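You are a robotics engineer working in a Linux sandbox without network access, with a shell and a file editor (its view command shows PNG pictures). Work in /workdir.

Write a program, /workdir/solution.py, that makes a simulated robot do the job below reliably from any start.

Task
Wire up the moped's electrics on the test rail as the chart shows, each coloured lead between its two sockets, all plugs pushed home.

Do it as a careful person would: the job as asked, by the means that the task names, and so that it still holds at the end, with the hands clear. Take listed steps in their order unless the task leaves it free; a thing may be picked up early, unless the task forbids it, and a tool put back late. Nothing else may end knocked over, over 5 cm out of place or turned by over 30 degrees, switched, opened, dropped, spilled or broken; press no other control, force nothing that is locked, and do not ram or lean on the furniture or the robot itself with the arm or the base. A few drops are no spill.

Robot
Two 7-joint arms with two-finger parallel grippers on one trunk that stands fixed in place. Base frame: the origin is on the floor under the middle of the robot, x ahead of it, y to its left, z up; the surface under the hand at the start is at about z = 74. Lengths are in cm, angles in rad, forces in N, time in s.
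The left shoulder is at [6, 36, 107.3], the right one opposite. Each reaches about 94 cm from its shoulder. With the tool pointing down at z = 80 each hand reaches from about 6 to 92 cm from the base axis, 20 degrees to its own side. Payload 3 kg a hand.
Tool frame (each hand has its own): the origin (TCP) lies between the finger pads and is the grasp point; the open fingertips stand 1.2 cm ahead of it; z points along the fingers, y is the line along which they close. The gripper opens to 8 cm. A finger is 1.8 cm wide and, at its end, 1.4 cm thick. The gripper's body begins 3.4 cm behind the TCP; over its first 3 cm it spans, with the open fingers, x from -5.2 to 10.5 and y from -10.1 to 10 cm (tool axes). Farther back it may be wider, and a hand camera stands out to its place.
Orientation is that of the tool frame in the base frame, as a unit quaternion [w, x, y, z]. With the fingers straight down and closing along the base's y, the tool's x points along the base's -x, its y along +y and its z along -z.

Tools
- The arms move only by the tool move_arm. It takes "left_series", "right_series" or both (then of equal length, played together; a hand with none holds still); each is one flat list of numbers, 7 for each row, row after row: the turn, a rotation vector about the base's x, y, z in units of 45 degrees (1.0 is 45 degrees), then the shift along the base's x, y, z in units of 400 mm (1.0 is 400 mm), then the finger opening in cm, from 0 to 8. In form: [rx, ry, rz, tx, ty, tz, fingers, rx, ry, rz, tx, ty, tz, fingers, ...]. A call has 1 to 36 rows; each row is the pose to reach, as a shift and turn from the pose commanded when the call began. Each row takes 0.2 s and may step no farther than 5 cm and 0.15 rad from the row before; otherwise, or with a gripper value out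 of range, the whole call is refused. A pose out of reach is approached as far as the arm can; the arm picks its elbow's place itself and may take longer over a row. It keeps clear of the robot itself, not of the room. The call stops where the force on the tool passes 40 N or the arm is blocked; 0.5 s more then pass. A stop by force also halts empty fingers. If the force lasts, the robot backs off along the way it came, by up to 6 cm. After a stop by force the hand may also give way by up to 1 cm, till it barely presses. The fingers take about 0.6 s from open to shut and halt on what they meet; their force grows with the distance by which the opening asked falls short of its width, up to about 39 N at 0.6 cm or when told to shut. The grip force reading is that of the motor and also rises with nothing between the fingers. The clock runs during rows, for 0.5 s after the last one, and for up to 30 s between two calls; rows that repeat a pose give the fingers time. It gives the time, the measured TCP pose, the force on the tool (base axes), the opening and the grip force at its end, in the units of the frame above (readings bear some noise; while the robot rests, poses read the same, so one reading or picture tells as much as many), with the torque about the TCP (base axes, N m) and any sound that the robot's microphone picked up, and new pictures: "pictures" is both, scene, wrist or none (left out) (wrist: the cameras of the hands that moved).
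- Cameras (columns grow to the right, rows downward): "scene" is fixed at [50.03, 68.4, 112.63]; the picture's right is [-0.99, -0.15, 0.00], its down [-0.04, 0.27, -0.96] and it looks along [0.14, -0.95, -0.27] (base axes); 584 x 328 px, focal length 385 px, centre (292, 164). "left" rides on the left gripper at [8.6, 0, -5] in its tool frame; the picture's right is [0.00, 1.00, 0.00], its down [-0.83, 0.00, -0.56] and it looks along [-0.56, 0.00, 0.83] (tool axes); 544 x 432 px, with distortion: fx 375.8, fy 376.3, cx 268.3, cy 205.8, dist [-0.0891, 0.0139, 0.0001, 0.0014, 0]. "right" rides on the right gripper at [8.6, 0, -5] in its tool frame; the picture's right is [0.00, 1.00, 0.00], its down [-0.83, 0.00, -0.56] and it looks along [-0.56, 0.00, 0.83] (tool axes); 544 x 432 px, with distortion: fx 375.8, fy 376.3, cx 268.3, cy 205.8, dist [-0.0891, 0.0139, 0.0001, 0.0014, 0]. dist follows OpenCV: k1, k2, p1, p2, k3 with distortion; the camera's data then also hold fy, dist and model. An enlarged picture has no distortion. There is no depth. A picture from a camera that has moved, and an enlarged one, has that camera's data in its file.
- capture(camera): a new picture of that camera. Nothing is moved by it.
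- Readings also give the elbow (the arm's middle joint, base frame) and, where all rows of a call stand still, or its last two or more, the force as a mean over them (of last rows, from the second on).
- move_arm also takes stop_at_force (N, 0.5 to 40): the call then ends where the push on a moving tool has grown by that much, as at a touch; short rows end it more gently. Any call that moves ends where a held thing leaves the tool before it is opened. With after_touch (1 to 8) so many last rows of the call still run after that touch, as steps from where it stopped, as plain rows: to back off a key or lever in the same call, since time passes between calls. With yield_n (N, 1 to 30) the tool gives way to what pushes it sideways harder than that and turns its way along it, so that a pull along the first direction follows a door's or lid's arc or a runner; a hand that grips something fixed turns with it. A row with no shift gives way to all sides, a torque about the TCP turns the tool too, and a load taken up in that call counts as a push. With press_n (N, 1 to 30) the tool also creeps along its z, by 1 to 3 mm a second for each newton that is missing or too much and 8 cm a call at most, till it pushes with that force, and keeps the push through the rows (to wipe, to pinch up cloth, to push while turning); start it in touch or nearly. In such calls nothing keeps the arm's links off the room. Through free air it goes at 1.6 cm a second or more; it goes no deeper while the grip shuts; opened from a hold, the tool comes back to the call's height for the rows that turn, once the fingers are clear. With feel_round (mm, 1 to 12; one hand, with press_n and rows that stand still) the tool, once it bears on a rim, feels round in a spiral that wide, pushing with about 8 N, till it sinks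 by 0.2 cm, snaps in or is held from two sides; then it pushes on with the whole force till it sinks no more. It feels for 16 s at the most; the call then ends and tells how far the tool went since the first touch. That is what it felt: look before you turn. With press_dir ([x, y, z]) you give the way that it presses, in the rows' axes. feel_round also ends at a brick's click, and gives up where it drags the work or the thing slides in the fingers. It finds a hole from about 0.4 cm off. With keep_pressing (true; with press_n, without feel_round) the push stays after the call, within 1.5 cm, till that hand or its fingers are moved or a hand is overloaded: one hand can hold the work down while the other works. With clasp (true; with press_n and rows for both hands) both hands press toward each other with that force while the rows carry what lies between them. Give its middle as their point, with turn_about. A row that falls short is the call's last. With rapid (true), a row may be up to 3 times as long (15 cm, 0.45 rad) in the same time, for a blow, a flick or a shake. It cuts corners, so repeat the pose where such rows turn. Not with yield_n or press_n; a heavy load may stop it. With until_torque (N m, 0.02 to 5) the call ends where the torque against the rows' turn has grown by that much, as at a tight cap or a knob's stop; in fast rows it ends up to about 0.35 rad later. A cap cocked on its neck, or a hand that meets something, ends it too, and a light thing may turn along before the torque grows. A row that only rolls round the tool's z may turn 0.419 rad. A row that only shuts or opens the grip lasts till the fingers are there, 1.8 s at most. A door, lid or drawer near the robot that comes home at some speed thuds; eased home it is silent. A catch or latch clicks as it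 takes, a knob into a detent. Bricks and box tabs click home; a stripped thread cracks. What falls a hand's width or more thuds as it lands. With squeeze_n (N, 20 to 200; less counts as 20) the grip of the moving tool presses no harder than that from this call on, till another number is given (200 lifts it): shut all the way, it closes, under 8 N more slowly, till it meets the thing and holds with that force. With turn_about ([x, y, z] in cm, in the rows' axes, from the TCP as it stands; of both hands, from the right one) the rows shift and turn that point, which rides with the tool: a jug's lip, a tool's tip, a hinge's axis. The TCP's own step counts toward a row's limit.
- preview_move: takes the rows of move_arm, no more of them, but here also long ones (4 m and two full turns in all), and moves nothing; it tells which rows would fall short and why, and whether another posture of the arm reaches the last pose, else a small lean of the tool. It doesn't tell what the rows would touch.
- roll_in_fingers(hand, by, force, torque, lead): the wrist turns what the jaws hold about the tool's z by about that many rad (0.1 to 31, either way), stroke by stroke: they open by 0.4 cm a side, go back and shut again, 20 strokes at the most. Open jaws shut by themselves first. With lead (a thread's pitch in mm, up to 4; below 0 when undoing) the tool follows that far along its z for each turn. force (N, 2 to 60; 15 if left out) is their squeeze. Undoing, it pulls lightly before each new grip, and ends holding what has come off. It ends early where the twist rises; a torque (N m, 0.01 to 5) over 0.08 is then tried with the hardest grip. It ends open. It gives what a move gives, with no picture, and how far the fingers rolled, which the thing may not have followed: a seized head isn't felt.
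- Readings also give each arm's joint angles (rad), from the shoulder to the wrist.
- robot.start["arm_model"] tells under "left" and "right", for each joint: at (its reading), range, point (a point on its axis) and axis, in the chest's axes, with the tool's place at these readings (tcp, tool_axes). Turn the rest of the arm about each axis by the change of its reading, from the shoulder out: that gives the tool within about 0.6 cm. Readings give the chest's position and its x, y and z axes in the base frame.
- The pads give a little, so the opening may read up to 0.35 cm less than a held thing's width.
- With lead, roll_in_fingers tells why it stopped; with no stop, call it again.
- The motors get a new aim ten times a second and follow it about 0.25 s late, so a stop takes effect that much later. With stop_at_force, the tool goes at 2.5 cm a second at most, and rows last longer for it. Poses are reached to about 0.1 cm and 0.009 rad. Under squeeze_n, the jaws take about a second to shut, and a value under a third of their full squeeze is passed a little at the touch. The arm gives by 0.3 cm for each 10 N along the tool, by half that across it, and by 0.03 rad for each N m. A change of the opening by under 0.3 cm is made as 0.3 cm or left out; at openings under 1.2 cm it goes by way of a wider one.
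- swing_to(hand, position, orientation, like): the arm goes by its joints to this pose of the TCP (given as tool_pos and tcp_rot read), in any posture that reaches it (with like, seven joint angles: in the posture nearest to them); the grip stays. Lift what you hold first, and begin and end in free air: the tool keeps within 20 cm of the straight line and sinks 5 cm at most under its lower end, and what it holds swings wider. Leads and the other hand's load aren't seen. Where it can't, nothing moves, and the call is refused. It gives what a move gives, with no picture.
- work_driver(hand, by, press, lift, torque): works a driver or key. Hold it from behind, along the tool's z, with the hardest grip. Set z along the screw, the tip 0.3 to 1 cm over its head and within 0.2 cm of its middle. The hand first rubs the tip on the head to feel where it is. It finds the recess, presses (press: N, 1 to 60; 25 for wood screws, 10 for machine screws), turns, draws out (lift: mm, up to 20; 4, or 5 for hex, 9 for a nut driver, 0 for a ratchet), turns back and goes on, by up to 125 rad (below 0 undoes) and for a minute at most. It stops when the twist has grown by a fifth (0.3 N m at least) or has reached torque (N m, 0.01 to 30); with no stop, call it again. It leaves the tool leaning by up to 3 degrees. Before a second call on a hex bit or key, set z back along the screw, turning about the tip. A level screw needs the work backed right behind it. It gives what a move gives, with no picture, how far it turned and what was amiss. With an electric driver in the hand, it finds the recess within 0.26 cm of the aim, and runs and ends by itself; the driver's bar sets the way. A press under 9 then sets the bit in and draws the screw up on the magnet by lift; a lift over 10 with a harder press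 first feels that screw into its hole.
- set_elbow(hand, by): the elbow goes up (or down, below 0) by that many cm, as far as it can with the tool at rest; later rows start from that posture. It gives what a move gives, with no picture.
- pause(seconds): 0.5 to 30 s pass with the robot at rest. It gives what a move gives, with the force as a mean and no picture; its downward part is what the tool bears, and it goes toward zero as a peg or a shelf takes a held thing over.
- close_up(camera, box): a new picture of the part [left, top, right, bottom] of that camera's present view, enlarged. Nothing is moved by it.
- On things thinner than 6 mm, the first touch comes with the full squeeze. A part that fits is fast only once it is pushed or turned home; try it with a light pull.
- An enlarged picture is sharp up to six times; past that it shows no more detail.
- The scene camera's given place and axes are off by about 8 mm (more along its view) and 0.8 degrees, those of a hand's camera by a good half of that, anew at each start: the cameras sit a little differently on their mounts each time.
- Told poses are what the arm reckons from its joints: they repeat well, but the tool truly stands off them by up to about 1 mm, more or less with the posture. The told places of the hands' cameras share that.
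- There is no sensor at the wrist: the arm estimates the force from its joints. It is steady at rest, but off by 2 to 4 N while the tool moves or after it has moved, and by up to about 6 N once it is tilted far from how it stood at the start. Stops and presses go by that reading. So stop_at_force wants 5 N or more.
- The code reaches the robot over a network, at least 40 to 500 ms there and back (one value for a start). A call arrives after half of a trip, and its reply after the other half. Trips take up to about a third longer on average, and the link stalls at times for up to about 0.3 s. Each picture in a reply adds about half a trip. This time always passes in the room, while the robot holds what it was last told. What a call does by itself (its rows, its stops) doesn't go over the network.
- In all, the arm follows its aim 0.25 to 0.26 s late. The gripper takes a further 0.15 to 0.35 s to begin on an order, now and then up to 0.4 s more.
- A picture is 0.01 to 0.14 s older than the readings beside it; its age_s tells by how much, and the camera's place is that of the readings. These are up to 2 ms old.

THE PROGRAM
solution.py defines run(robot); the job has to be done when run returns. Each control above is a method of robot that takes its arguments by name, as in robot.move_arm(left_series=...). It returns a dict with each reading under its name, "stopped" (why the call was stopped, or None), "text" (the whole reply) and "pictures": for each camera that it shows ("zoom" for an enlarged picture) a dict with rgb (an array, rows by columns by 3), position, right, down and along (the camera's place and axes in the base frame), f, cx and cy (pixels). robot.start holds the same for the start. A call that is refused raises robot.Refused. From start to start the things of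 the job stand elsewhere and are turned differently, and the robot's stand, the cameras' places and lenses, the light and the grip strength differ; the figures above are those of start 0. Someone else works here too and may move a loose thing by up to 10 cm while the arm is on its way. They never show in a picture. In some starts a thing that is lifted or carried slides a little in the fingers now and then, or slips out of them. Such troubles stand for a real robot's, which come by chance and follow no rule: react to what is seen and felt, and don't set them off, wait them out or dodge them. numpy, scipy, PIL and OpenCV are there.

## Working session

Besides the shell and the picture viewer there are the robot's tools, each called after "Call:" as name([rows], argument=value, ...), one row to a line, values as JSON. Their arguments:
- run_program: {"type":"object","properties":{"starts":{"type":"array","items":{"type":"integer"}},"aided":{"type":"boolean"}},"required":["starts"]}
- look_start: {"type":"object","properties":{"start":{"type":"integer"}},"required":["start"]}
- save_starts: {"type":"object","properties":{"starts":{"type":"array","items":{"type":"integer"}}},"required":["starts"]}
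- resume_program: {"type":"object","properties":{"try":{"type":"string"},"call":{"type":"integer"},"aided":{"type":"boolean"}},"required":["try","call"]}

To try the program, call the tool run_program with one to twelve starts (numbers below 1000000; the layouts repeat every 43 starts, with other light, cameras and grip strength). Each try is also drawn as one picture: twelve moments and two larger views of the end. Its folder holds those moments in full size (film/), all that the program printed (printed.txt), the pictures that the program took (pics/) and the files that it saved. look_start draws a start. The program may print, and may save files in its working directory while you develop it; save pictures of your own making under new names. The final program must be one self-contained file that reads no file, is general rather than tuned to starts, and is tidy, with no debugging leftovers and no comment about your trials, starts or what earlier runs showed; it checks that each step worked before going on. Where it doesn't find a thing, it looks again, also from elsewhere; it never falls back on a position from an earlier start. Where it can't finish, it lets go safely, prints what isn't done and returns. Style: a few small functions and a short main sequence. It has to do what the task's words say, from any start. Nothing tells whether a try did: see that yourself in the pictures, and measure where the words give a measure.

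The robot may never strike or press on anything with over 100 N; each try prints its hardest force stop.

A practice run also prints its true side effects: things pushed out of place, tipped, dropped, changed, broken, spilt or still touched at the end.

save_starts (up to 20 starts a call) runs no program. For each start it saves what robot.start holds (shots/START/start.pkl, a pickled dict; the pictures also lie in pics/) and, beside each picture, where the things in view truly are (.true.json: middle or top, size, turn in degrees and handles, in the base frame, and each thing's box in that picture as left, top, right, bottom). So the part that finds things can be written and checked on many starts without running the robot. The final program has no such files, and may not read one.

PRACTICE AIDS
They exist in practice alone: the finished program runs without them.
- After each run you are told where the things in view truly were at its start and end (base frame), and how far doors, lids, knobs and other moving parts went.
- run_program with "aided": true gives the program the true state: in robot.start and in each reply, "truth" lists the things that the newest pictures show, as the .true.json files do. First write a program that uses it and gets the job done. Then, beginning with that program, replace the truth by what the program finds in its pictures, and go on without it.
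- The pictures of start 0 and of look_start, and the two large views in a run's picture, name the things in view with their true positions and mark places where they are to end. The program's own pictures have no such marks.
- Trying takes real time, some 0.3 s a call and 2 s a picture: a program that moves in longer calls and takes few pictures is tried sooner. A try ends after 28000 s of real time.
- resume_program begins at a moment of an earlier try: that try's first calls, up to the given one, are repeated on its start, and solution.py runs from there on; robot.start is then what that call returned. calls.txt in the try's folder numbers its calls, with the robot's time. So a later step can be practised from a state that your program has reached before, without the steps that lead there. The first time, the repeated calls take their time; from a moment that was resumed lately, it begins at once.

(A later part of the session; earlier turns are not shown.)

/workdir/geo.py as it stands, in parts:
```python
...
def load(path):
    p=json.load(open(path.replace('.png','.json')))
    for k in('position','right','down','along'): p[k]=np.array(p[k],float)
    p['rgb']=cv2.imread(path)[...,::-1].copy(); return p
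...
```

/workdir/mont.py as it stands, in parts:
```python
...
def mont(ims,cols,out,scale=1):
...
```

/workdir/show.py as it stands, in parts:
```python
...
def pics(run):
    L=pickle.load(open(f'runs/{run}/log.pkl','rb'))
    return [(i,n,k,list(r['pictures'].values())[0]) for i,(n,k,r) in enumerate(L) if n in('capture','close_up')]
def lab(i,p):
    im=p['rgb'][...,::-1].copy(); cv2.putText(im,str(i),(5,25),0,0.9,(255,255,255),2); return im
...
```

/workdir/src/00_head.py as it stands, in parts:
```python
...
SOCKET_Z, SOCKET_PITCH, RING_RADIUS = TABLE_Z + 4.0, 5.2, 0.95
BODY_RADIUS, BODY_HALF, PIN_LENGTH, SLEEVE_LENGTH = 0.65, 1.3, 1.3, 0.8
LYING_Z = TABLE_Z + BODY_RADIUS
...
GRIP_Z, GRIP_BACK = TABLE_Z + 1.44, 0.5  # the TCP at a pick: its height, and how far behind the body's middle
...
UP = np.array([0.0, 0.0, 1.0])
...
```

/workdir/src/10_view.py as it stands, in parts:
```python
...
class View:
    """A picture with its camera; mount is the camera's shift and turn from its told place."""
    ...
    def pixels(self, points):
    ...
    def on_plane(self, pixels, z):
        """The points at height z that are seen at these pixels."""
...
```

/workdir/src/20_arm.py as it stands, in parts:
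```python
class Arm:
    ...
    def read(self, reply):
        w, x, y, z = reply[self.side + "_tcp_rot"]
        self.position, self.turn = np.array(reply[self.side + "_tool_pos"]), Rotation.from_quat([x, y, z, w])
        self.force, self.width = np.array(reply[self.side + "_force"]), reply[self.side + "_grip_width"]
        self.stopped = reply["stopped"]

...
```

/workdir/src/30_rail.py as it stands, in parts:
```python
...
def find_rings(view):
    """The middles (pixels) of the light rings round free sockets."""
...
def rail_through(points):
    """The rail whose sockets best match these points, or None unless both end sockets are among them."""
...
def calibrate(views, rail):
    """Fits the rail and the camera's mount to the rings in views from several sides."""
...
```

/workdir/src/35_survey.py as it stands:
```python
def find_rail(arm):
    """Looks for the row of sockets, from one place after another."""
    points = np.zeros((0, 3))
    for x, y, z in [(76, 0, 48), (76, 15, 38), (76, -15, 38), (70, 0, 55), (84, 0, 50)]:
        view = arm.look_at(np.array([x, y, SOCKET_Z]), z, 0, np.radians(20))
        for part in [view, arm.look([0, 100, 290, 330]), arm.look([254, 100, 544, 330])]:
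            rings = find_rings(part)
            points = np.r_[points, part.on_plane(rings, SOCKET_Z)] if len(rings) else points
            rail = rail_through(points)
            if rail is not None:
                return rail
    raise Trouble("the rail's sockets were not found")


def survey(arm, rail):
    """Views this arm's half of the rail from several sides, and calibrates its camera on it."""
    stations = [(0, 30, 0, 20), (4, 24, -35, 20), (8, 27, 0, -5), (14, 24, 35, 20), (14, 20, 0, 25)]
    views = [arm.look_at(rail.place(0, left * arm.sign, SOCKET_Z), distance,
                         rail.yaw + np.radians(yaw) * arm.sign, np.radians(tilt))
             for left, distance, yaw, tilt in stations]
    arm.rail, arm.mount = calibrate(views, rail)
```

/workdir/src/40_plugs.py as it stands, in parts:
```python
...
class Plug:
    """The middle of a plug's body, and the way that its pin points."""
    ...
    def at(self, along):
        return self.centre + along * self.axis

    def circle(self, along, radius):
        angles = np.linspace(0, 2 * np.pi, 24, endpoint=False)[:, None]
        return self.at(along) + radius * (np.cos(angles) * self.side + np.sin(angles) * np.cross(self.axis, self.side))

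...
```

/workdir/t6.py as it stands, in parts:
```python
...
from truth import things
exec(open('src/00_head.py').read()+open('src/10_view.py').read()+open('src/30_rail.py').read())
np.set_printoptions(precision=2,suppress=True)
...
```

```bash
cd /workdir && cat src/40_plugs.py v1.py dev_log.py show.py ov.py truth.py
```

```text
# ---------------------------------------------------------------- the leads

class Plug:
    """The middle of a plug's body, and the way that its pin points."""

    def __init__(self, colour, centre, yaw, pitch=0.0, match=0.0):
        self.colour, self.centre, self.yaw, self.pitch, self.match = colour, np.array(centre), yaw, pitch, match
        self.axis = heading(yaw) * np.cos(pitch) + UP * np.sin(pitch)
        self.side = heading(yaw + np.pi / 2)

    def at(self, along):
        return self.centre + along * self.axis

    def circle(self, along, radius):
        angles = np.linspace(0, 2 * np.pi, 24, endpoint=False)[:, None]
        return self.at(along) + radius * (np.cos(angles) * self.side + np.sin(angles) * np.cross(self.axis, self.side))

    def outside(self, view, pixels, rear, front):
        """How many pixels these lie outside the outline of the part between two circles (along, radius)."""
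        corners = view.pixels(np.r_[self.circle(*rear), self.circle(*front)])
        hull = corners[cv2.convexHull(corners.astype(np.float32), returnPoints=False)[:, 0]]
        edges = np.roll(hull, -1, 0) - hull
        normals = np.c_[edges[:, 1], -edges[:, 0]] / np.linalg.norm(edges, axis=1, keepdims=True)
        return (pixels @ normals.T - (hull * normals).sum(1)).max(1)

    def outside_body(self, view, pixels):
        return self.outside(view, pixels, (-BODY_HALF, BODY_RADIUS), (BODY_HALF, BODY_RADIUS))


def bench_colour(view, rail):
    """The bench top's colour in this picture."""
    out, left = np.meshgrid(np.arange(1, 30, 0.5), np.arange(-35, 35, 0.5))
    points = rail.place(0, 0, TABLE_Z) - out.reshape(-1, 1) * rail.inward + left.reshape(-1, 1) * rail.leftward
    columns, rows = view.pixels(points[view.shows(points)]).round().astype(int).T
    return np.median(view.rgb[rows, columns], axis=0) + 3.0


def colour_shares(view, bench):
    """For each lead's colour, a picture of how much of each pixel has it (0 to 1)."""
    ratio = (cv2.GaussianBlur(view.rgb.astype(np.float32), (0, 0), 0.8) + 3) / bench.astype(np.float32)
    tint = np.log(ratio[..., ::2] / ratio[..., 1:2])
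    shares = {}
    for colour, (a, b) in TINTS.items():
        along = (tint[..., 0] * a + tint[..., 1] * b) / (a * a + b * b)
        across = np.abs(tint[..., 0] * b - tint[..., 1] * a) / (a * a + b * b)
        shares[colour] = np.clip((along - 0.15) / 0.7, 0, 1) * (across < 0.55 * along)
    light = ratio.min(2)
    around = cv2.medianBlur(np.clip(light[::4, ::4] * 80, 0, 255).astype(np.uint8), 31) / 80
    around = np.maximum(cv2.resize(around, light.shape[::-1]), 0.6)
    shares["white"] = np.clip((light / around - 1.15) / 0.6, 0, 1) * (np.linalg.norm(tint - 0.08, axis=2) < 0.3)
    return {colour: share.astype(np.float32) for colour, share in shares.items()}


class Sight:
    """What one picture shows of the leads on the bench in front of the rail."""
    CELL = 0.15

    def __init__(self, view, rail):
        self.view, self.rail, self.bench = view, rail, bench_colour(view, rail)
        self.shares = colour_shares(view, self.bench)
        x, y = np.meshgrid(np.arange(-40, 1.5, self.CELL), np.arange(-42, 42, self.CELL), indexing="ij")
        self.points = np.stack([x + rail.middle[0], y + rail.middle[1], np.full(x.shape, LYING_Z)], -1)
        pixels = view.pixels(self.points).astype(np.float32)
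        self.seen = view.shows(self.points) & (pixels[..., 1] < FINGER_ROW) & (rail.out(self.points) > 0.3)
        self.plans = {colour: cv2.remap(share, pixels, None, cv2.INTER_LINEAR) * self.seen
                      for colour, share in self.shares.items()}

    def guesses(self, colour):
        """Rough poses of whatever has a plug's shape in the plan view."""
        thick = cv2.blur(self.plans[colour], (7, 7)) > 0.5
        if not thick.any():
            return []
        part = tuple(slice(max(cells.min() - 25, 0), cells.max() + 26) for cells in np.nonzero(thick))
        plan, points = self.plans[colour][part], self.points[part]
        x, y = np.meshgrid(*[np.arange(-24, 25) * self.CELL] * 2, indexing="ij")
        yaws, scores = np.radians(np.arange(-180, 180, 12)), []
        for yaw in yaws:
            along, across = x * np.cos(yaw) + y * np.sin(yaw), np.abs(y * np.cos(yaw) - x * np.sin(yaw))
            areas = [(0.8, (np.abs(along) < 1.2) & (across < 0.55)),
                     (0.2, (np.abs(along + 2.3) < 0.5) & (across < 0.2)),
                     (-0.5, (np.abs(along) < 1.2) & (np.abs(across - 1.15) < 0.2)),
                     (-0.3, (np.abs(along - 2.4) < 0.4) & (across < 0.5))]
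            kernel = sum(weight * area / area.sum() for weight, area in areas)
            scores.append(cv2.filter2D(plan, -1, kernel, borderType=cv2.BORDER_CONSTANT))
        best, way, guesses = np.max(scores, 0), np.argmax(scores, 0), []
        while best.max() > 0.45 and len(guesses) < 4:
            cell = np.unravel_index(best.argmax(), best.shape)
            guesses.append(Plug(colour, points[cell], yaws[way[cell]]))
            best[np.linalg.norm(points - points[cell], axis=2) < 1.3] = 0
        return guesses

    def plugs(self, colour):
        """The plugs of this colour that lie on the bench, the surest first."""
        fits = [min((fit_plug([self], Plug(colour, guess.centre, guess.yaw + flip)) for flip in (0, np.pi)),
                    key=lambda plug: -plug.match) for guess in self.guesses(colour)]
        fits = [plug for plug in fits if plug.match > 0.5 and self.view.shows(plug.circle(-2.3, 0.7)).all()
                and self.view.shows(plug.circle(1.5, 0.7)).all()]
        return distinct(fits)


def distinct(plugs):
    kept = []
    for plug in sorted(plugs, key=lambda plug: -plug.match):
        if all(np.linalg.norm(plug.centre - other.centre) > 1.1 for other in kept):
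            kept.append(plug)
    return kept


def fit_plug(sights, guess):
    """Fits a plug's outline to its colour in one picture, or with its height and slope in several."""
    patches = []
    for sight in sights:
        view = sight.view
        scale = view.focal[0] / view.depth(guess.centre)
        stride = int(scale / 14) + 1
        pixels = np.mgrid[:view.rgb.shape[1]:stride, :view.rgb.shape[0]:stride].reshape(2, -1).T
        pixels = pixels[np.abs(pixels - view.pixels(guess.centre)).max(1) < 4 * scale]
        pixels = pixels[guess.outside(view, pixels, (-2.4, 1.15), (2.0, 1.15)) < 0]
        shares = {colour: share[pixels[:, 1], pixels[:, 0]] for colour, share in sight.shares.items()}
        own = shares.pop(guess.colour)
        free = np.max(list(shares.values()), 0) < np.maximum(own, 0.25)
        patches.append((view, pixels[free], own[free], 0.7 + 0.02 * scale))

    def posed(x):
        return Plug(guess.colour, guess.centre + x[:3], guess.yaw + x[3], guess.pitch + x[4])

    def drawn(plug):
        parts = [((-BODY_HALF, BODY_RADIUS), (BODY_HALF, BODY_RADIUS)),
                 ((-BODY_HALF - SLEEVE_LENGTH, 0.28), (-BODY_HALF, 0.38)), ((-3.2, 0.19), (-BODY_HALF, 0.19))]
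        return np.concatenate([0.5 - 0.5 * np.tanh(np.min([plug.outside(view, pixels, *part) for part in parts], 0) / blur)
                               for view, pixels, _, blur in patches])

    def misses(x):
        plug, weight = posed(x), 3 if len(sights) > 1 else 100
        return np.r_[drawn(plug) - seen, weight * (plug.centre[2] - LYING_Z), weight * plug.pitch]

    seen = np.concatenate([own for _, _, own, _ in patches])
    if len(seen) < 50:
        return guess
    plug = posed(least_squares(misses, np.zeros(5), x_scale=0.2, xtol=1e-3, ftol=1e-3, max_nfev=20).x)
    model = drawn(plug)
    plug.match = 1 - np.abs(model - seen).sum() / max(model.sum(), 1)
    return plug


def note(*a): print(*a,file=open('notes.txt','a'))
def overview(arms):
    plugs={c:[] for c in CHART}
    for a in arms:
        a.travel([*a.aim[:2],max(a.aim[2],95)])
        turn=hand_turn(0,np.radians(-8)); a.travel(a.rail.place(11,14*a.sign,TABLE_Z)-turn.apply(CAMERA_AT+39*CAMERA_ALONG),turn,opening=2.6)
    for a in arms:
        S=Sight(a.look(),a.rail)
        for c in CHART: plugs[c]+=S.plugs(c)
    return {c:distinct(p) for c,p in plugs.items()}
def run(robot):
    robot=Logged(robot); np.set_printoptions(precision=2,suppress=True)
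    try:
        L,R=Arm(robot,'left'),Arm(robot,'right')
        R.park(); rail=find_rail(L)
        for a in (L,R): survey(a,rail); a.park()
        tries=0
        for colour in ['blue','white','yellow','red','green']:
          todo=sorted(SOCKETS.index(n) for n in CHART[colour])
          while todo:
            P=overview([L,R]); note('seen',{c:[(p.centre[:2].round(1).tolist(),round(np.degrees(p.yaw))) for p in v] for c,v in P.items()})
            ps=sorted([p for p in P[colour] if rail.out(p.centre)>1.5][:len(todo)],key=lambda p:-p.centre[1])
            if len(todo)==2:
                i=0 if np.mean([p.centre[1] for p in ps])<rail.sockets[todo,1].mean() else 1
            else: i=0
            try:
              p=ps[i]; k=todo[i]
              a,o=(L,R) if p.centre[1]+rail.sockets[k,1]>0 else (R,L)
              o.park()
              room=a.rail.out(p.centre); lim=np.arcsin(np.clip((room-1)/10.5,0,1))
              yaw=np.clip(p.yaw,-lim,lim) if lim<1.5 else p.yaw
              turn=hand_turn(yaw,TILT); g=p.at(0)-GRIP_BACK*heading(yaw); g[2]=GRIP_Z
              a.travel(g-turn.apply([0,0,7]),turn,opening=2.5+2.5*abs(np.sin(p.yaw-yaw)))
              q=fit_plug([Sight(a.look(),a.rail)],p); note(colour,k,a.side,'near',q.centre-p.centre,q.match,'yaw',np.degrees([p.yaw,yaw]))
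              a.travel(g+UP*2,turn)
              a.move(g,step=0.6,stop_at_force=8); note('down',a.position-g,a.stopped)
              a.move(opening=0); note('width',a.width); z0=a.position[2]
              a.travel(a.aim+UP*4.5)
              turn=hand_turn(a.rail.yaw,TILT); home=a.rail.sockets[k]-a.rail.inward*(BODY_HALF+GRIP_BACK)+UP*(z0-LYING_Z)
              back=max(a.rail.out(a.aim),5)
              a.travel(a.aim+UP*3,turn,step=2)
              a.travel(home-a.rail.inward*(back-1.8)+UP*3,step=2)
              a.travel(home-a.rail.inward*2.3-UP*1.5,step=1.5); a.look([178,270,358,414]); a.travel(home-a.rail.inward*2.3); a.look([178,270,358,414])
              a.travel(home-a.rail.inward*1.55)
              a.move(home,step=0.3,stop_at_force=12); depth=a.position[0]-home[0]; note('in',a.position-home,a.force,bool(a.stopped))
              if depth<-1.2: a.travel(home-a.rail.inward*3); raise Trouble('miss')
              r=robot.move_arm(**{a.side+'_series':[0.]*7*10},press_n=28,press_dir=list(a.rail.inward)); a.read(r); a.aim,a.aim_turn=a.position,a.turn
              note('pressed',a.position-home,a.force,r['stopped'],r['text'].split('\n')[-1],r['clock']); a.move(a.aim-a.rail.inward*0.6); note('eased',a.position-home,a.force)
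              a.move(opening=2.4); a.travel(a.aim-turn.apply([0,0,5])); a.look()
              a.travel(a.aim+UP*6-a.rail.inward*3)
              todo.pop(i)
            except Trouble as e:
              note('TROUBLE',e); a.move(opening=2.5); a.move(a.aim+UP*8); tries+=1
              if tries>5: return
        overview([L,R])
    finally: robot.save()

import pickle
class Logged:
    def __init__(s,robot): s._r=robot; s.log=[('start',{},robot.start)]
    def __getattr__(s,n):
        a=getattr(s._r,n)
        if n in('start','Refused'): return a
        def f(**k):
            r=a(**k); s.log.append((n,k,r)); return r
        return f
    def save(s): pickle.dump(s.log,open('log.pkl','wb'))
import pickle,sys,cv2
from mont import mont
def pics(run):
    L=pickle.load(open(f'runs/{run}/log.pkl','rb'))
    return [(i,n,k,list(r['pictures'].values())[0]) for i,(n,k,r) in enumerate(L) if n in('capture','close_up')]
def lab(i,p):
    im=p['rgb'][...,::-1].copy(); cv2.putText(im,str(i),(5,25),0,0.9,(255,255,255),2); return im
if __name__=='__main__':
    ims=[]
    for spec in sys.argv[3:]:
        run,a,b=spec.split(':'); ims+=[lab(i,p) for i,n,k,p in pics(run) if int(a)<=i<=int(b)]
    mont(ims,int(sys.argv[1]),'tmp/a.png',float(sys.argv[2])); print(len(ims))
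import sys,cv2,numpy as np
from show import *
ims=[]
for run in sys.argv[3:]:
    P=[(i,k['camera'],p) for i,n,k,p in pics(run) if n=='capture' and abs(p['along'][2]+0.9)<0.03 and p['position'][2]>105]
    for (i,c,p),(j,d,q) in zip(P[:-1],P[1:]):
        if c=='left' and d=='right' and j==i+1: ims.append(np.hstack([lab(j,q)[:340,20:420],lab(i,p)[:340,130:530]]))
mont(ims,int(sys.argv[1]),'tmp/a.png',float(sys.argv[2]))
import json,pickle,numpy as np
def things(s):
    T={}
    for c in ('scene','left','right'):
        for t in json.load(open(f'shots/{s}/pics/000_{c}.true.json'))['things']:
            T[(t['name'],tuple(t['centre']))]=t
    return list(T.values())
if __name__=='__main__':
    names=set()
    for s in list(range(45))+[86]:
        T=things(s); names|={t['name'] for t in T}
        d=pickle.load(open(f'shots/{s}/start.pkl','rb'))
        ch=([t for t in T if 'chart' in t['name']]+[dict(centre=0,yaw=0,foot_top_z=0)])[0]
        print(s,'chart',ch['centre'],ch['yaw'],ch['foot_top_z'],'L',d['left_tool_pos'],'R',d['right_tool_pos'],d['chest position'], d['pictures']['left']['f'],d['pictures']['right']['f'])
        print('    ',' '.join(f"{t['name'][0]}({t['centre'][0]:.0f},{t['centre'][1]:.0f},{t['centre'][2]:.1f},{t['yaw']+90:.0f})" for t in T if 'plug' in t['name']))
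    print(names)
```

```bash
cd /workdir && ls runs/010_start4 runs/010_start4/film; cat runs/010_start4/notes.txt | cut -c1-260; cat runs/010_start4/printed.txt | head -30; cat mont.py
```

```text
runs/010_start4:
calls.txt
film
film.png
log.pkl
notes.txt
pics
printed.txt
solution.py

runs/010_start4/film:
00_0s.png
01_21s.png
02_32s.png
03_55s.png
04_73s.png
05_85s.png
06_105s.png
07_120s.png
08_149s.png
09_181s.png
10_201s.png
11_229s.png
seen {'blue': [([67.1, 22.6], 10), ([66.3, 27.3], 9)], 'yellow': [([70.9, -6.9], -10), ([70.1, -11.6], -10)], 'green': [([60.4, 5.0], -14), ([59.6, 0.1], -14)], 'white': [([64.0, -20.8], -18), ([62.6, -25.4], -18)], 'red': [([70.0, 2.3], 0), ([70.1, 7.1], 0)]}
blue 1 left near [-0.07  0.06 -0.  ] 0.9433261076780416 yaw [9.84 9.84]
down [-0.03  0.05  0.03] None
width 1.18
in [-0.38 -0.   -0.08] [ 0.8 -0.5  0.4] True
pressed [ 0.32 -0.   -0.01] [-26.1   4.7   7.9] None heard: snap 73.5
eased [ 0.33  0.01 -0.02] [-5.7  1.8  2.8]
seen {'blue': [([67.0, 27.9], 28)], 'yellow': [([70.1, -11.6], -10), ([70.9, -6.8], -10)], 'green': [([60.4, 5.1], -14), ([59.6, 0.2], -14)], 'white': [([64.1, -20.8], -18), ([62.6, -25.4], -18)], 'red': [([70.1, 7.1], -1), ([70.0, 2.3], 0)]}
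blue 0 left near [-0.05  0.09 -0.  ] 0.9310953036119725 yaw [27.93 27.93]
down [-0.    0.04  0.03] None
width 1.18
in [-0.43  0.02 -0.02] [-1.5 -0.7  0. ] True
pressed [ 0.07 -0.02 -0.05] [-25.8   2.6   5.5] None heard: snap 111.8
eased [ 0.06 -0.01 -0.06] [-8.8  0.   1.4]
seen {'blue': [([75.0, 24.5], 1)], 'yellow': [([70.1, -11.5], -10), ([70.7, -6.6], -9)], 'green': [([60.4, 5.1], -14), ([59.6, 0.2], -14)], 'white': [([64.1, -20.8], -18), ([62.6, -25.4], -18)], 'red': [([70.1, 7.2], 0), ([70.0, 2.3], 0)]}
white 6 right near [ 0.   -0.01 -0.  ] 0.7740004158846507 yaw [-17.87 -17.87]
down [0.02 0.   0.03] None
width 1.18
in [-0.85 -0.09  0.  ] [ 3.6 -1.5  3.3] True
pressed [ 0.29 -0.14  0.03] [-25.9  -8.4   8.8] None heard: snap 149.0
eased [ 0.29 -0.15  0.02] [-7.9 -3.8  5. ]
seen {'blue': [], 'yellow': [([69.9, -11.4], -10), ([70.9, -6.9], -10)], 'green': [([60.4, 5.0], -15), ([59.6, 0.1], -14)], 'white': [([62.6, -25.2], -59), ([74.5, -6.9], 2), ([74.6, -10.3], -2)], 'red': [([70.0, 2.3], 0), ([70.1, 7.1], 0)]}
white 8 right near [ 0.09 -0.06 -0.  ] 0.767800130727566 yaw [-58.8 -58.8]
down [0.03 0.05 0.03] None
width 1.18
in [-1.15 -0.08  0.  ] [ 0.4 -0.3  2.1] True
pressed [-0.01 -0.12 -0.04] [-26.2  -6.6   9.6] None heard: snap 190.7
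eased [-0.02 -0.12 -0.06] [-7.4 -5.1  5.5]
seen {'blue': [], 'yellow': [([70.0, -11.4], -10), ([70.9, -6.8], -10)], 'green': [([60.4, 5.1], -14), ([59.6, 0.2], -14)], 'white': [([74.3, -6.9], 2), ([74.6, -18.4], -1), ([74.5, -10.2], -1)], 'red': [([70.1, 7.1], 0), ([70.0, 2.3], 0)]}
yellow 2 left near [-0.08  0.12  0.  ] 0.9255814458813754 yaw [-10.35 -10.35]
down [-0.08  0.    0.05] None
width 1.18
TROUBLE the left hand did not get to its place (None)
Traceback (most recent call last):
  File "solution.py", line 447, in run
    P=overview([L,R]); note('seen',{c:[(p.centre[:2].round(1).tolist(),round(np.degrees(p.yaw))) for p in v] for c,v in P.items()})
  File "solution.py", line 431, in overview
    a.travel([*a.aim[:2],max(a.aim[2],95)])
    ~~~~~~~~^^^^^^^^^^^^^^^^^^^^^^^^^^^^^^^
  File "solution.py", line 139, in travel
    raise Trouble(f"the {self.side} hand did not get to its place ({self.stopped})")
<run_path>.Trouble: the left hand did not get to its place (stopped in row 4 (left hand): the force on the tool passed its limit at 48 N (the readings are from after the stop); the commanded pose is now the measured one)
import sys,cv2,numpy as np
def mont(ims,cols,out,scale=1):
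    ims=[cv2.imread(i) if isinstance(i,str) else i for i in ims]
    ims=[cv2.resize(i,None,fx=scale,fy=scale,interpolation=cv2.INTER_AREA if scale<1 else cv2.INTER_CUBIC) for i in ims]
    h=max(i.shape[0] for i in ims);w=max(i.shape[1] for i in ims)
    rows=(len(ims)+cols-1)//cols
    M=np.zeros((rows*h,cols*w,3),np.uint8)
    for k,i in enumerate(ims):
        M[k//cols*h:k//cols*h+i.shape[0],k%cols*w:k%cols*w+i.shape[1]]=i
    cv2.imwrite(out,M)
if __name__=='__main__':
    mont(sys.argv[4:],int(sys.argv[2]),sys.argv[1],float(sys.argv[3]))
```

```bash
cd /workdir && python3 ov.py 2 1.0 010_start11
```

```text
(no output)
```

View /workdir/tmp/a.png

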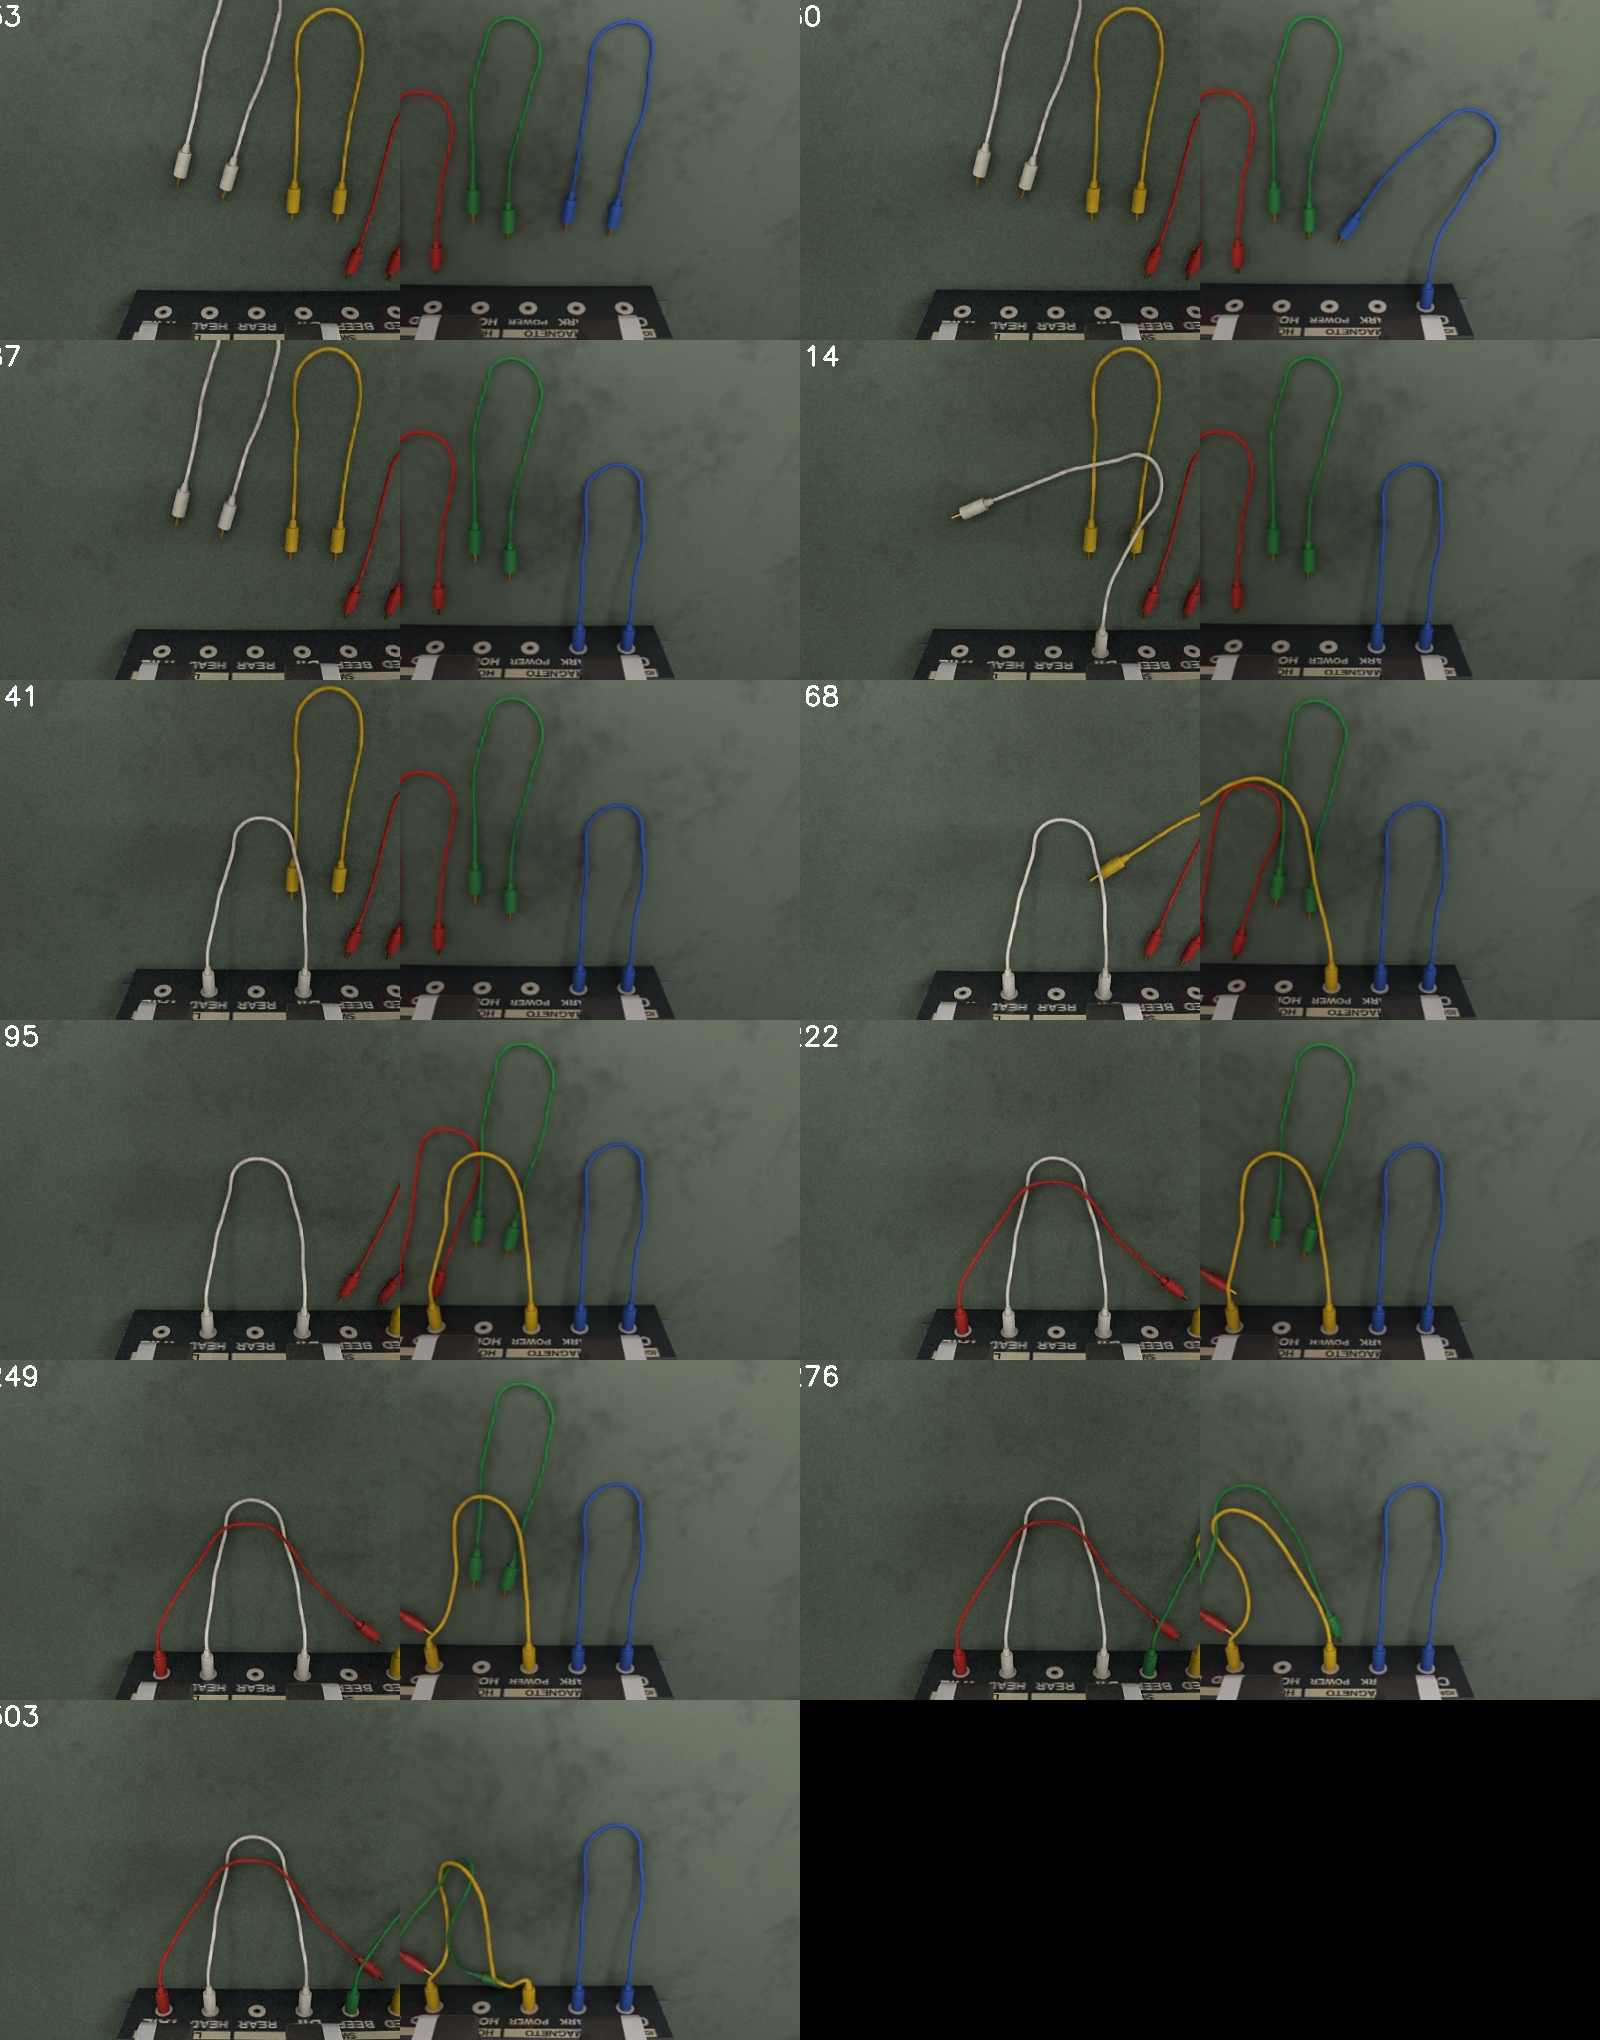

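```bash
cd /workdir && python3 - <<'E'
import pickle,numpy as np
np.set_printoptions(precision=2,suppress=True)
L=pickle.load(open('runs/010_start4/log.pkl','rb'))
for i,(n,k,r) in enumerate(L):
    if i>len(L)-14:
        print(i,n,{a:(np.array(b[-7:]) if 'series' in a else b) for a,b in k.items()},r.get('clock'),r.get('left_tool_pos'),r.get('left_force'),r.get('right_tool_pos'),r.get('stopped'))
print(L[-4][2]['text'][-900:])
E
python3 mont.py tmp/a.png 2 1 runs/010_start4/film/1[01]*.png
```

```text
139 move_arm {'right_series': array([ 0.  ,  0.67,  0.  , -0.35,  0.1 ,  0.2 ,  2.6 ])} 202.5 [54.19, 14.15, 102.93] [0.8, -0.6, 0.7] [54.14, -13.85, 102.87] None
140 capture {'camera': 'left'} None None None None None
141 capture {'camera': 'right'} None None None None None
142 move_arm {'right_series': array([-0.  , -0.17, -0.  , -0.2 , -0.8 ,  0.13,  2.6 ])} 214.9 [54.17, 14.15, 102.95] [0.4, -1.2, 0.6] [45.95, -46.06, 107.98] None
143 move_arm {'left_series': array([-0.06, -0.66, -0.23,  0.34, -0.51, -0.53,  2.5 ])} 217.5 [67.7, -6.25, 81.92] [-0.3, -0.2, 1.3] [45.95, -46.05, 107.97] None
144 capture {'camera': 'left'} None None None None None
145 move_arm {'left_series': array([ 0.  , -0.  ,  0.  ,  0.07, -0.01, -0.11,  2.5 ])} 219.0 [70.4, -6.71, 77.44] [-1.5, -0.8, 2.7] [45.94, -46.03, 107.98] None
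146 move_arm {'left_series': array([ 0.  ,  0.  ,  0.  , -0.  , -0.  , -0.05,  2.5 ]), 'stop_at_force': 8} 220.4 [70.29, -6.73, 75.49] [-0.2, -0.9, 1.3] [45.96, -46.02, 107.98] None
147 move_arm {'left_series': array([0., 0., 0., 0., 0., 0., 0.])} 221.7 [70.28, -6.73, 75.48] [-0.2, -0.8, 1.4] [45.96, -46.02, 107.98] None
148 move_arm {'left_series': array([0.  , 0.  , 0.  , 0.  , 0.  , 0.11, 0.  ])} 222.7 [70.2, -6.48, 78.19] [4.4, -3.9, -27.2] [46.04, -46.03, 107.96] None
149 move_arm {'left_series': array([0. , 0. , 0. , 0. , 0. , 0. , 2.5])} 225.6 [70.22, -6.37, 77.39] [1.1, 1.9, -1.2] [45.98, -46.0, 108.0] None
150 move_arm {'left_series': array([0. , 0. , 0. , 0. , 0. , 0.2, 2.5])} 226.6 [69.8, -6.08, 79.02] [-3.0, 0.5, -4.9] [46.0, -45.99, 108.05] stopped in row 3 (left hand): the force on the tool passed its limit at 56 N (the readings are from after the stop); the commanded pose is now the measured one
151 move_arm {'left_series': array([0. , 0. , 0. , 0. , 0. , 0.4, 2.5])} 229.0 [69.86, -5.72, 91.86] [-1.1, -1.6, -10.9] [45.99, -46.01, 108.0] stopped in row 4 (left hand): the force on the tool passed its limit at 48 N (the readings are from after the stop); the commanded pose is now the measured one
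clock: 222.7
left_tool_pos: [70.2, -6.48, 78.19]
left_tcp_rot: [0.181, 0.09, 0.979, -0.009]
left_force: [4.4, -3.9, -27.2]
left_torque: [0.63, 0.38, 0.08]
left_grip_width: 1.18
left_grip_force: 30.8
left_joint angles: [0.255, 1.033, 0.431, 1.401, -0.953, 0.581, 1.009]
left_elbow: [35.11, 24.89, 117.0]
right_tool_pos: [46.04, -46.03, 107.96]
right_tcp_rot: [-0.001, -0.002, 1.0, 0.003]
right_force: [0.5, -1.3, -0.3]
right_torque: [0.1, -0.08, 0.13]
right_grip_width: 2.7
right_grip_force: 0.0
right_joint angles: [-0.583, -0.44, 0.309, 2.477, 0.152, 1.094, -0.375]
right_elbow: [2.09, -30.42, 139.2]
left joints allow a turn about the tool's z of: [4.712, -2.094]
chest position: [0.08, -0.01, 107.3]
chest axes: [[1.0, 0.0, -0.0009], [0.0, 1.0, 0.0001], [0.0009, -0.0001, 1.0]]
```

View /workdir/runs/010_start4/film.png

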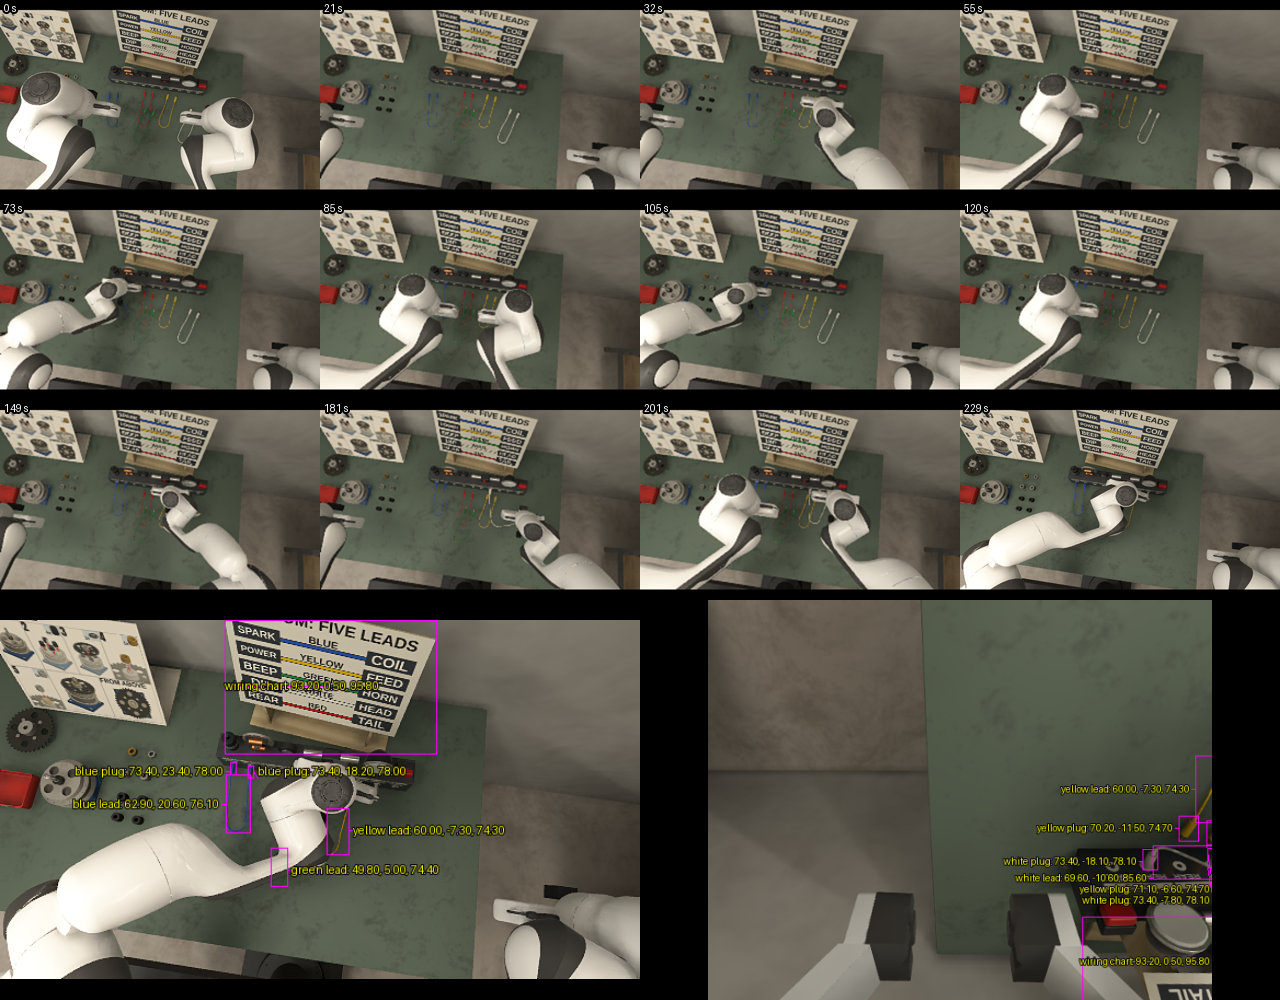

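```bash
cd /workdir && python3 - <<'E'
from show import *
import numpy as np
ims=[]
for run in ['010_start0','010_start11','010_start4']:
    P=[(i,p) for i,n,k,p in pics(run) if n=='close_up' and k['box']==[178,270,358,414]]
    print(run,[i for i,p in P],P[0][1]['rgb'].shape)
    ims+=[lab(i,p) for i,p in P]
mont(ims[:24],6,'tmp/a.png',0.55)
E
```

```text
010_start0 [44, 46, 71, 73, 98, 100, 125, 127, 149, 151, 176, 178] (435, 544, 3)
010_start11 [44, 46, 71, 73, 98, 100, 125, 127, 152, 154, 179, 181, 206, 208, 233, 235, 260, 262, 287, 289] (435, 544, 3)
010_start4 [44, 46, 71, 73, 98, 100, 125, 127] (435, 544, 3)
```

View /workdir/tmp/a.png

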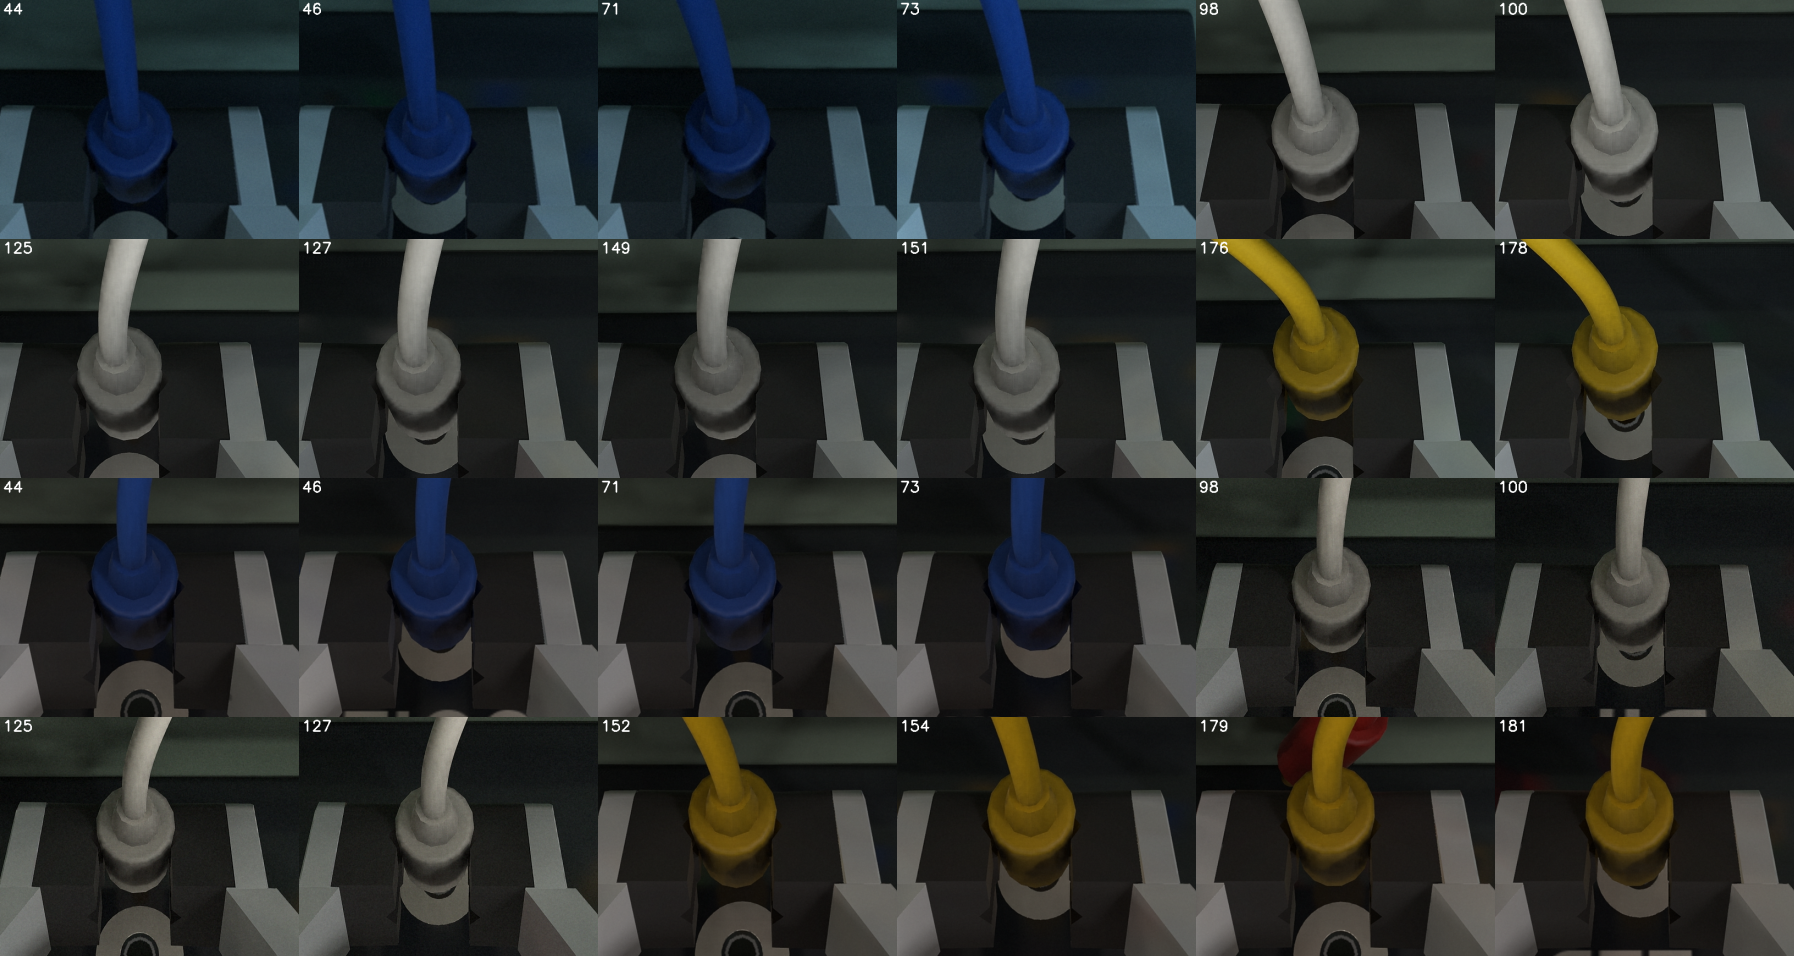

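```bash
cd /workdir && cat > t8.py <<'E'
exec(''.join(open(f'src/{f}').read() for f in ['00_head.py','10_view.py','20_arm.py','30_rail.py','35_survey.py','40_plugs.py']))
import pickle,sys
from mont import mont
from scipy.ndimage import map_coordinates
np.set_printoptions(precision=2,suppress=True,linewidth=200)
def mounts(L):
    caps=[(k['camera'],r['pictures'][k['camera']]) for n,k,r in L if n=='capture']
    left=[p for c,p in caps if c=='left']; right=[p for c,p in caps if c=='right']
    pts=np.zeros((0,3)); v=View(left[0]); rail=rail_through(v.on_plane(find_rings(v),SOCKET_Z))
    if rail is None:
        for n,k,r in L[:8]:
            for p in r.get('pictures',{}).values():
                if n in('capture','close_up'):
                    v=View(p); pts=np.r_[pts,v.on_plane(find_rings(v),SOCKET_Z)]
        rail=rail_through(pts)
    return {'left':calibrate([View(p) for p in left[1:6]],rail),'right':calibrate([View(p) for p in right[:5]],rail)}
def edge_score(light, view, centres, plug, angles):
    spokes=np.cos(angles)[:,None]*plug.side+np.sin(angles)[:,None]*np.cross(plug.axis,plug.side)
    inner,outer=[map_coordinates(light,np.moveaxis(view.pixels(centres[:,None]+r*spokes)[...,::-1],-1,0),order=1,mode='nearest') for r in (BODY_RADIUS-0.04,BODY_RADIUS+0.04)]
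    return np.tanh((inner-outer)/0.4).mean(1)
def held(view,nom):
    light=np.log(cv2.GaussianBlur(view.rgb.astype(np.float32),(0,0),1.5).max(2)+5)
    sh=np.mgrid[-0.8:0.81:0.1,-0.3:0.31:0.02,-0.8:0.81:0.02].reshape(3,-1).T
    ray=nom.at(-BODY_HALF)-view.eye; ray/=np.linalg.norm(ray)
    rears=nom.at(-BODY_HALF)+sh@np.array([ray,nom.side,UP])
    s=edge_score(light,view,rears,nom,np.radians(np.r_[-60:21:10,160:241:10])); rear=rears[s.argmax()]
    pit=np.radians(np.arange(-12,30,0.25))
    fronts=rear+2*BODY_HALF*(np.outer(np.cos(pit),nom.axis)+np.outer(np.sin(pit),UP))
    t=edge_score(light,view,fronts,nom,np.radians(np.arange(50,131,10)))
    return Plug(nom.colour,(rear+fronts[t.argmax()])/2,nom.yaw,pit[t.argmax()],min(s.max(),t.max())),s.max(),t.max()
if __name__=='__main__':
  ims=[]
  for run in ['010_start0','010_start11','010_start4']:
    L=pickle.load(open(f'runs/{run}/log.pkl','rb')); M=mounts(L)
    P=[(i,k,r) for i,(n,k,r) in enumerate(L) if n=='close_up' and k['box']==[178,270,358,414]][::2]
    for i,k,r in P:
        side=k['camera']; rail,m=M[side]; v=View(r['pictures']['zoom'],m); tcp=np.array(L[i-1][2][side+'_tool_pos'])
        nom=Plug('x',tcp+GRIP_BACK*rail.inward-UP*(GRIP_Z+0.03-LYING_Z),rail.yaw)
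        p,s,t=held(v,nom)
        T=[np.array(q['centre']) for q in r.get('truth',[]) if 'plug' in q['name']]
        T=min(T,key=lambda c:np.linalg.norm(c-nom.centre)) if T else np.zeros(3)
        print(run,i,side,'shift',p.centre-nom.centre,'pitch %.1f'%np.degrees(p.pitch),'tip',p.at(2.6)-nom.at(2.6),'score %.2f %.2f'%(s,t),'truth',T-nom.at(0.25))
        im=lab(i,r['pictures']['zoom']); im=np.clip(im*1.8,0,255).astype(np.uint8)
        for q in v.pixels(np.r_[p.circle(-1.3,.65),p.circle(1.3,.65)[2:11]]): cv2.circle(im,tuple(q.round().astype(int)),2,(255,0,255),-1)
        ims.append(im[80:400,100:400])
  mont(ims,7,'tmp/a.png',0.8)
E
time python3 t8.py
```

```text
010_start0 44 left shift [0.19 0.03 0.06] pitch -0.5 tip [0.19 0.03 0.04] score 0.97 0.97 truth [ 0.09 -0.    0.1 ]Traceback (most recent call last):
  File "/workdir/t8.py", line 43, in <module>
    im=lab(i,r['pictures']['zoom']); im=np.clip(im*1.8,0,255).astype(np.uint8)
       ^^^
NameError: name 'lab' is not defined

real	0m4.014s
user	0m2.642s
sys	0m0.522s
```

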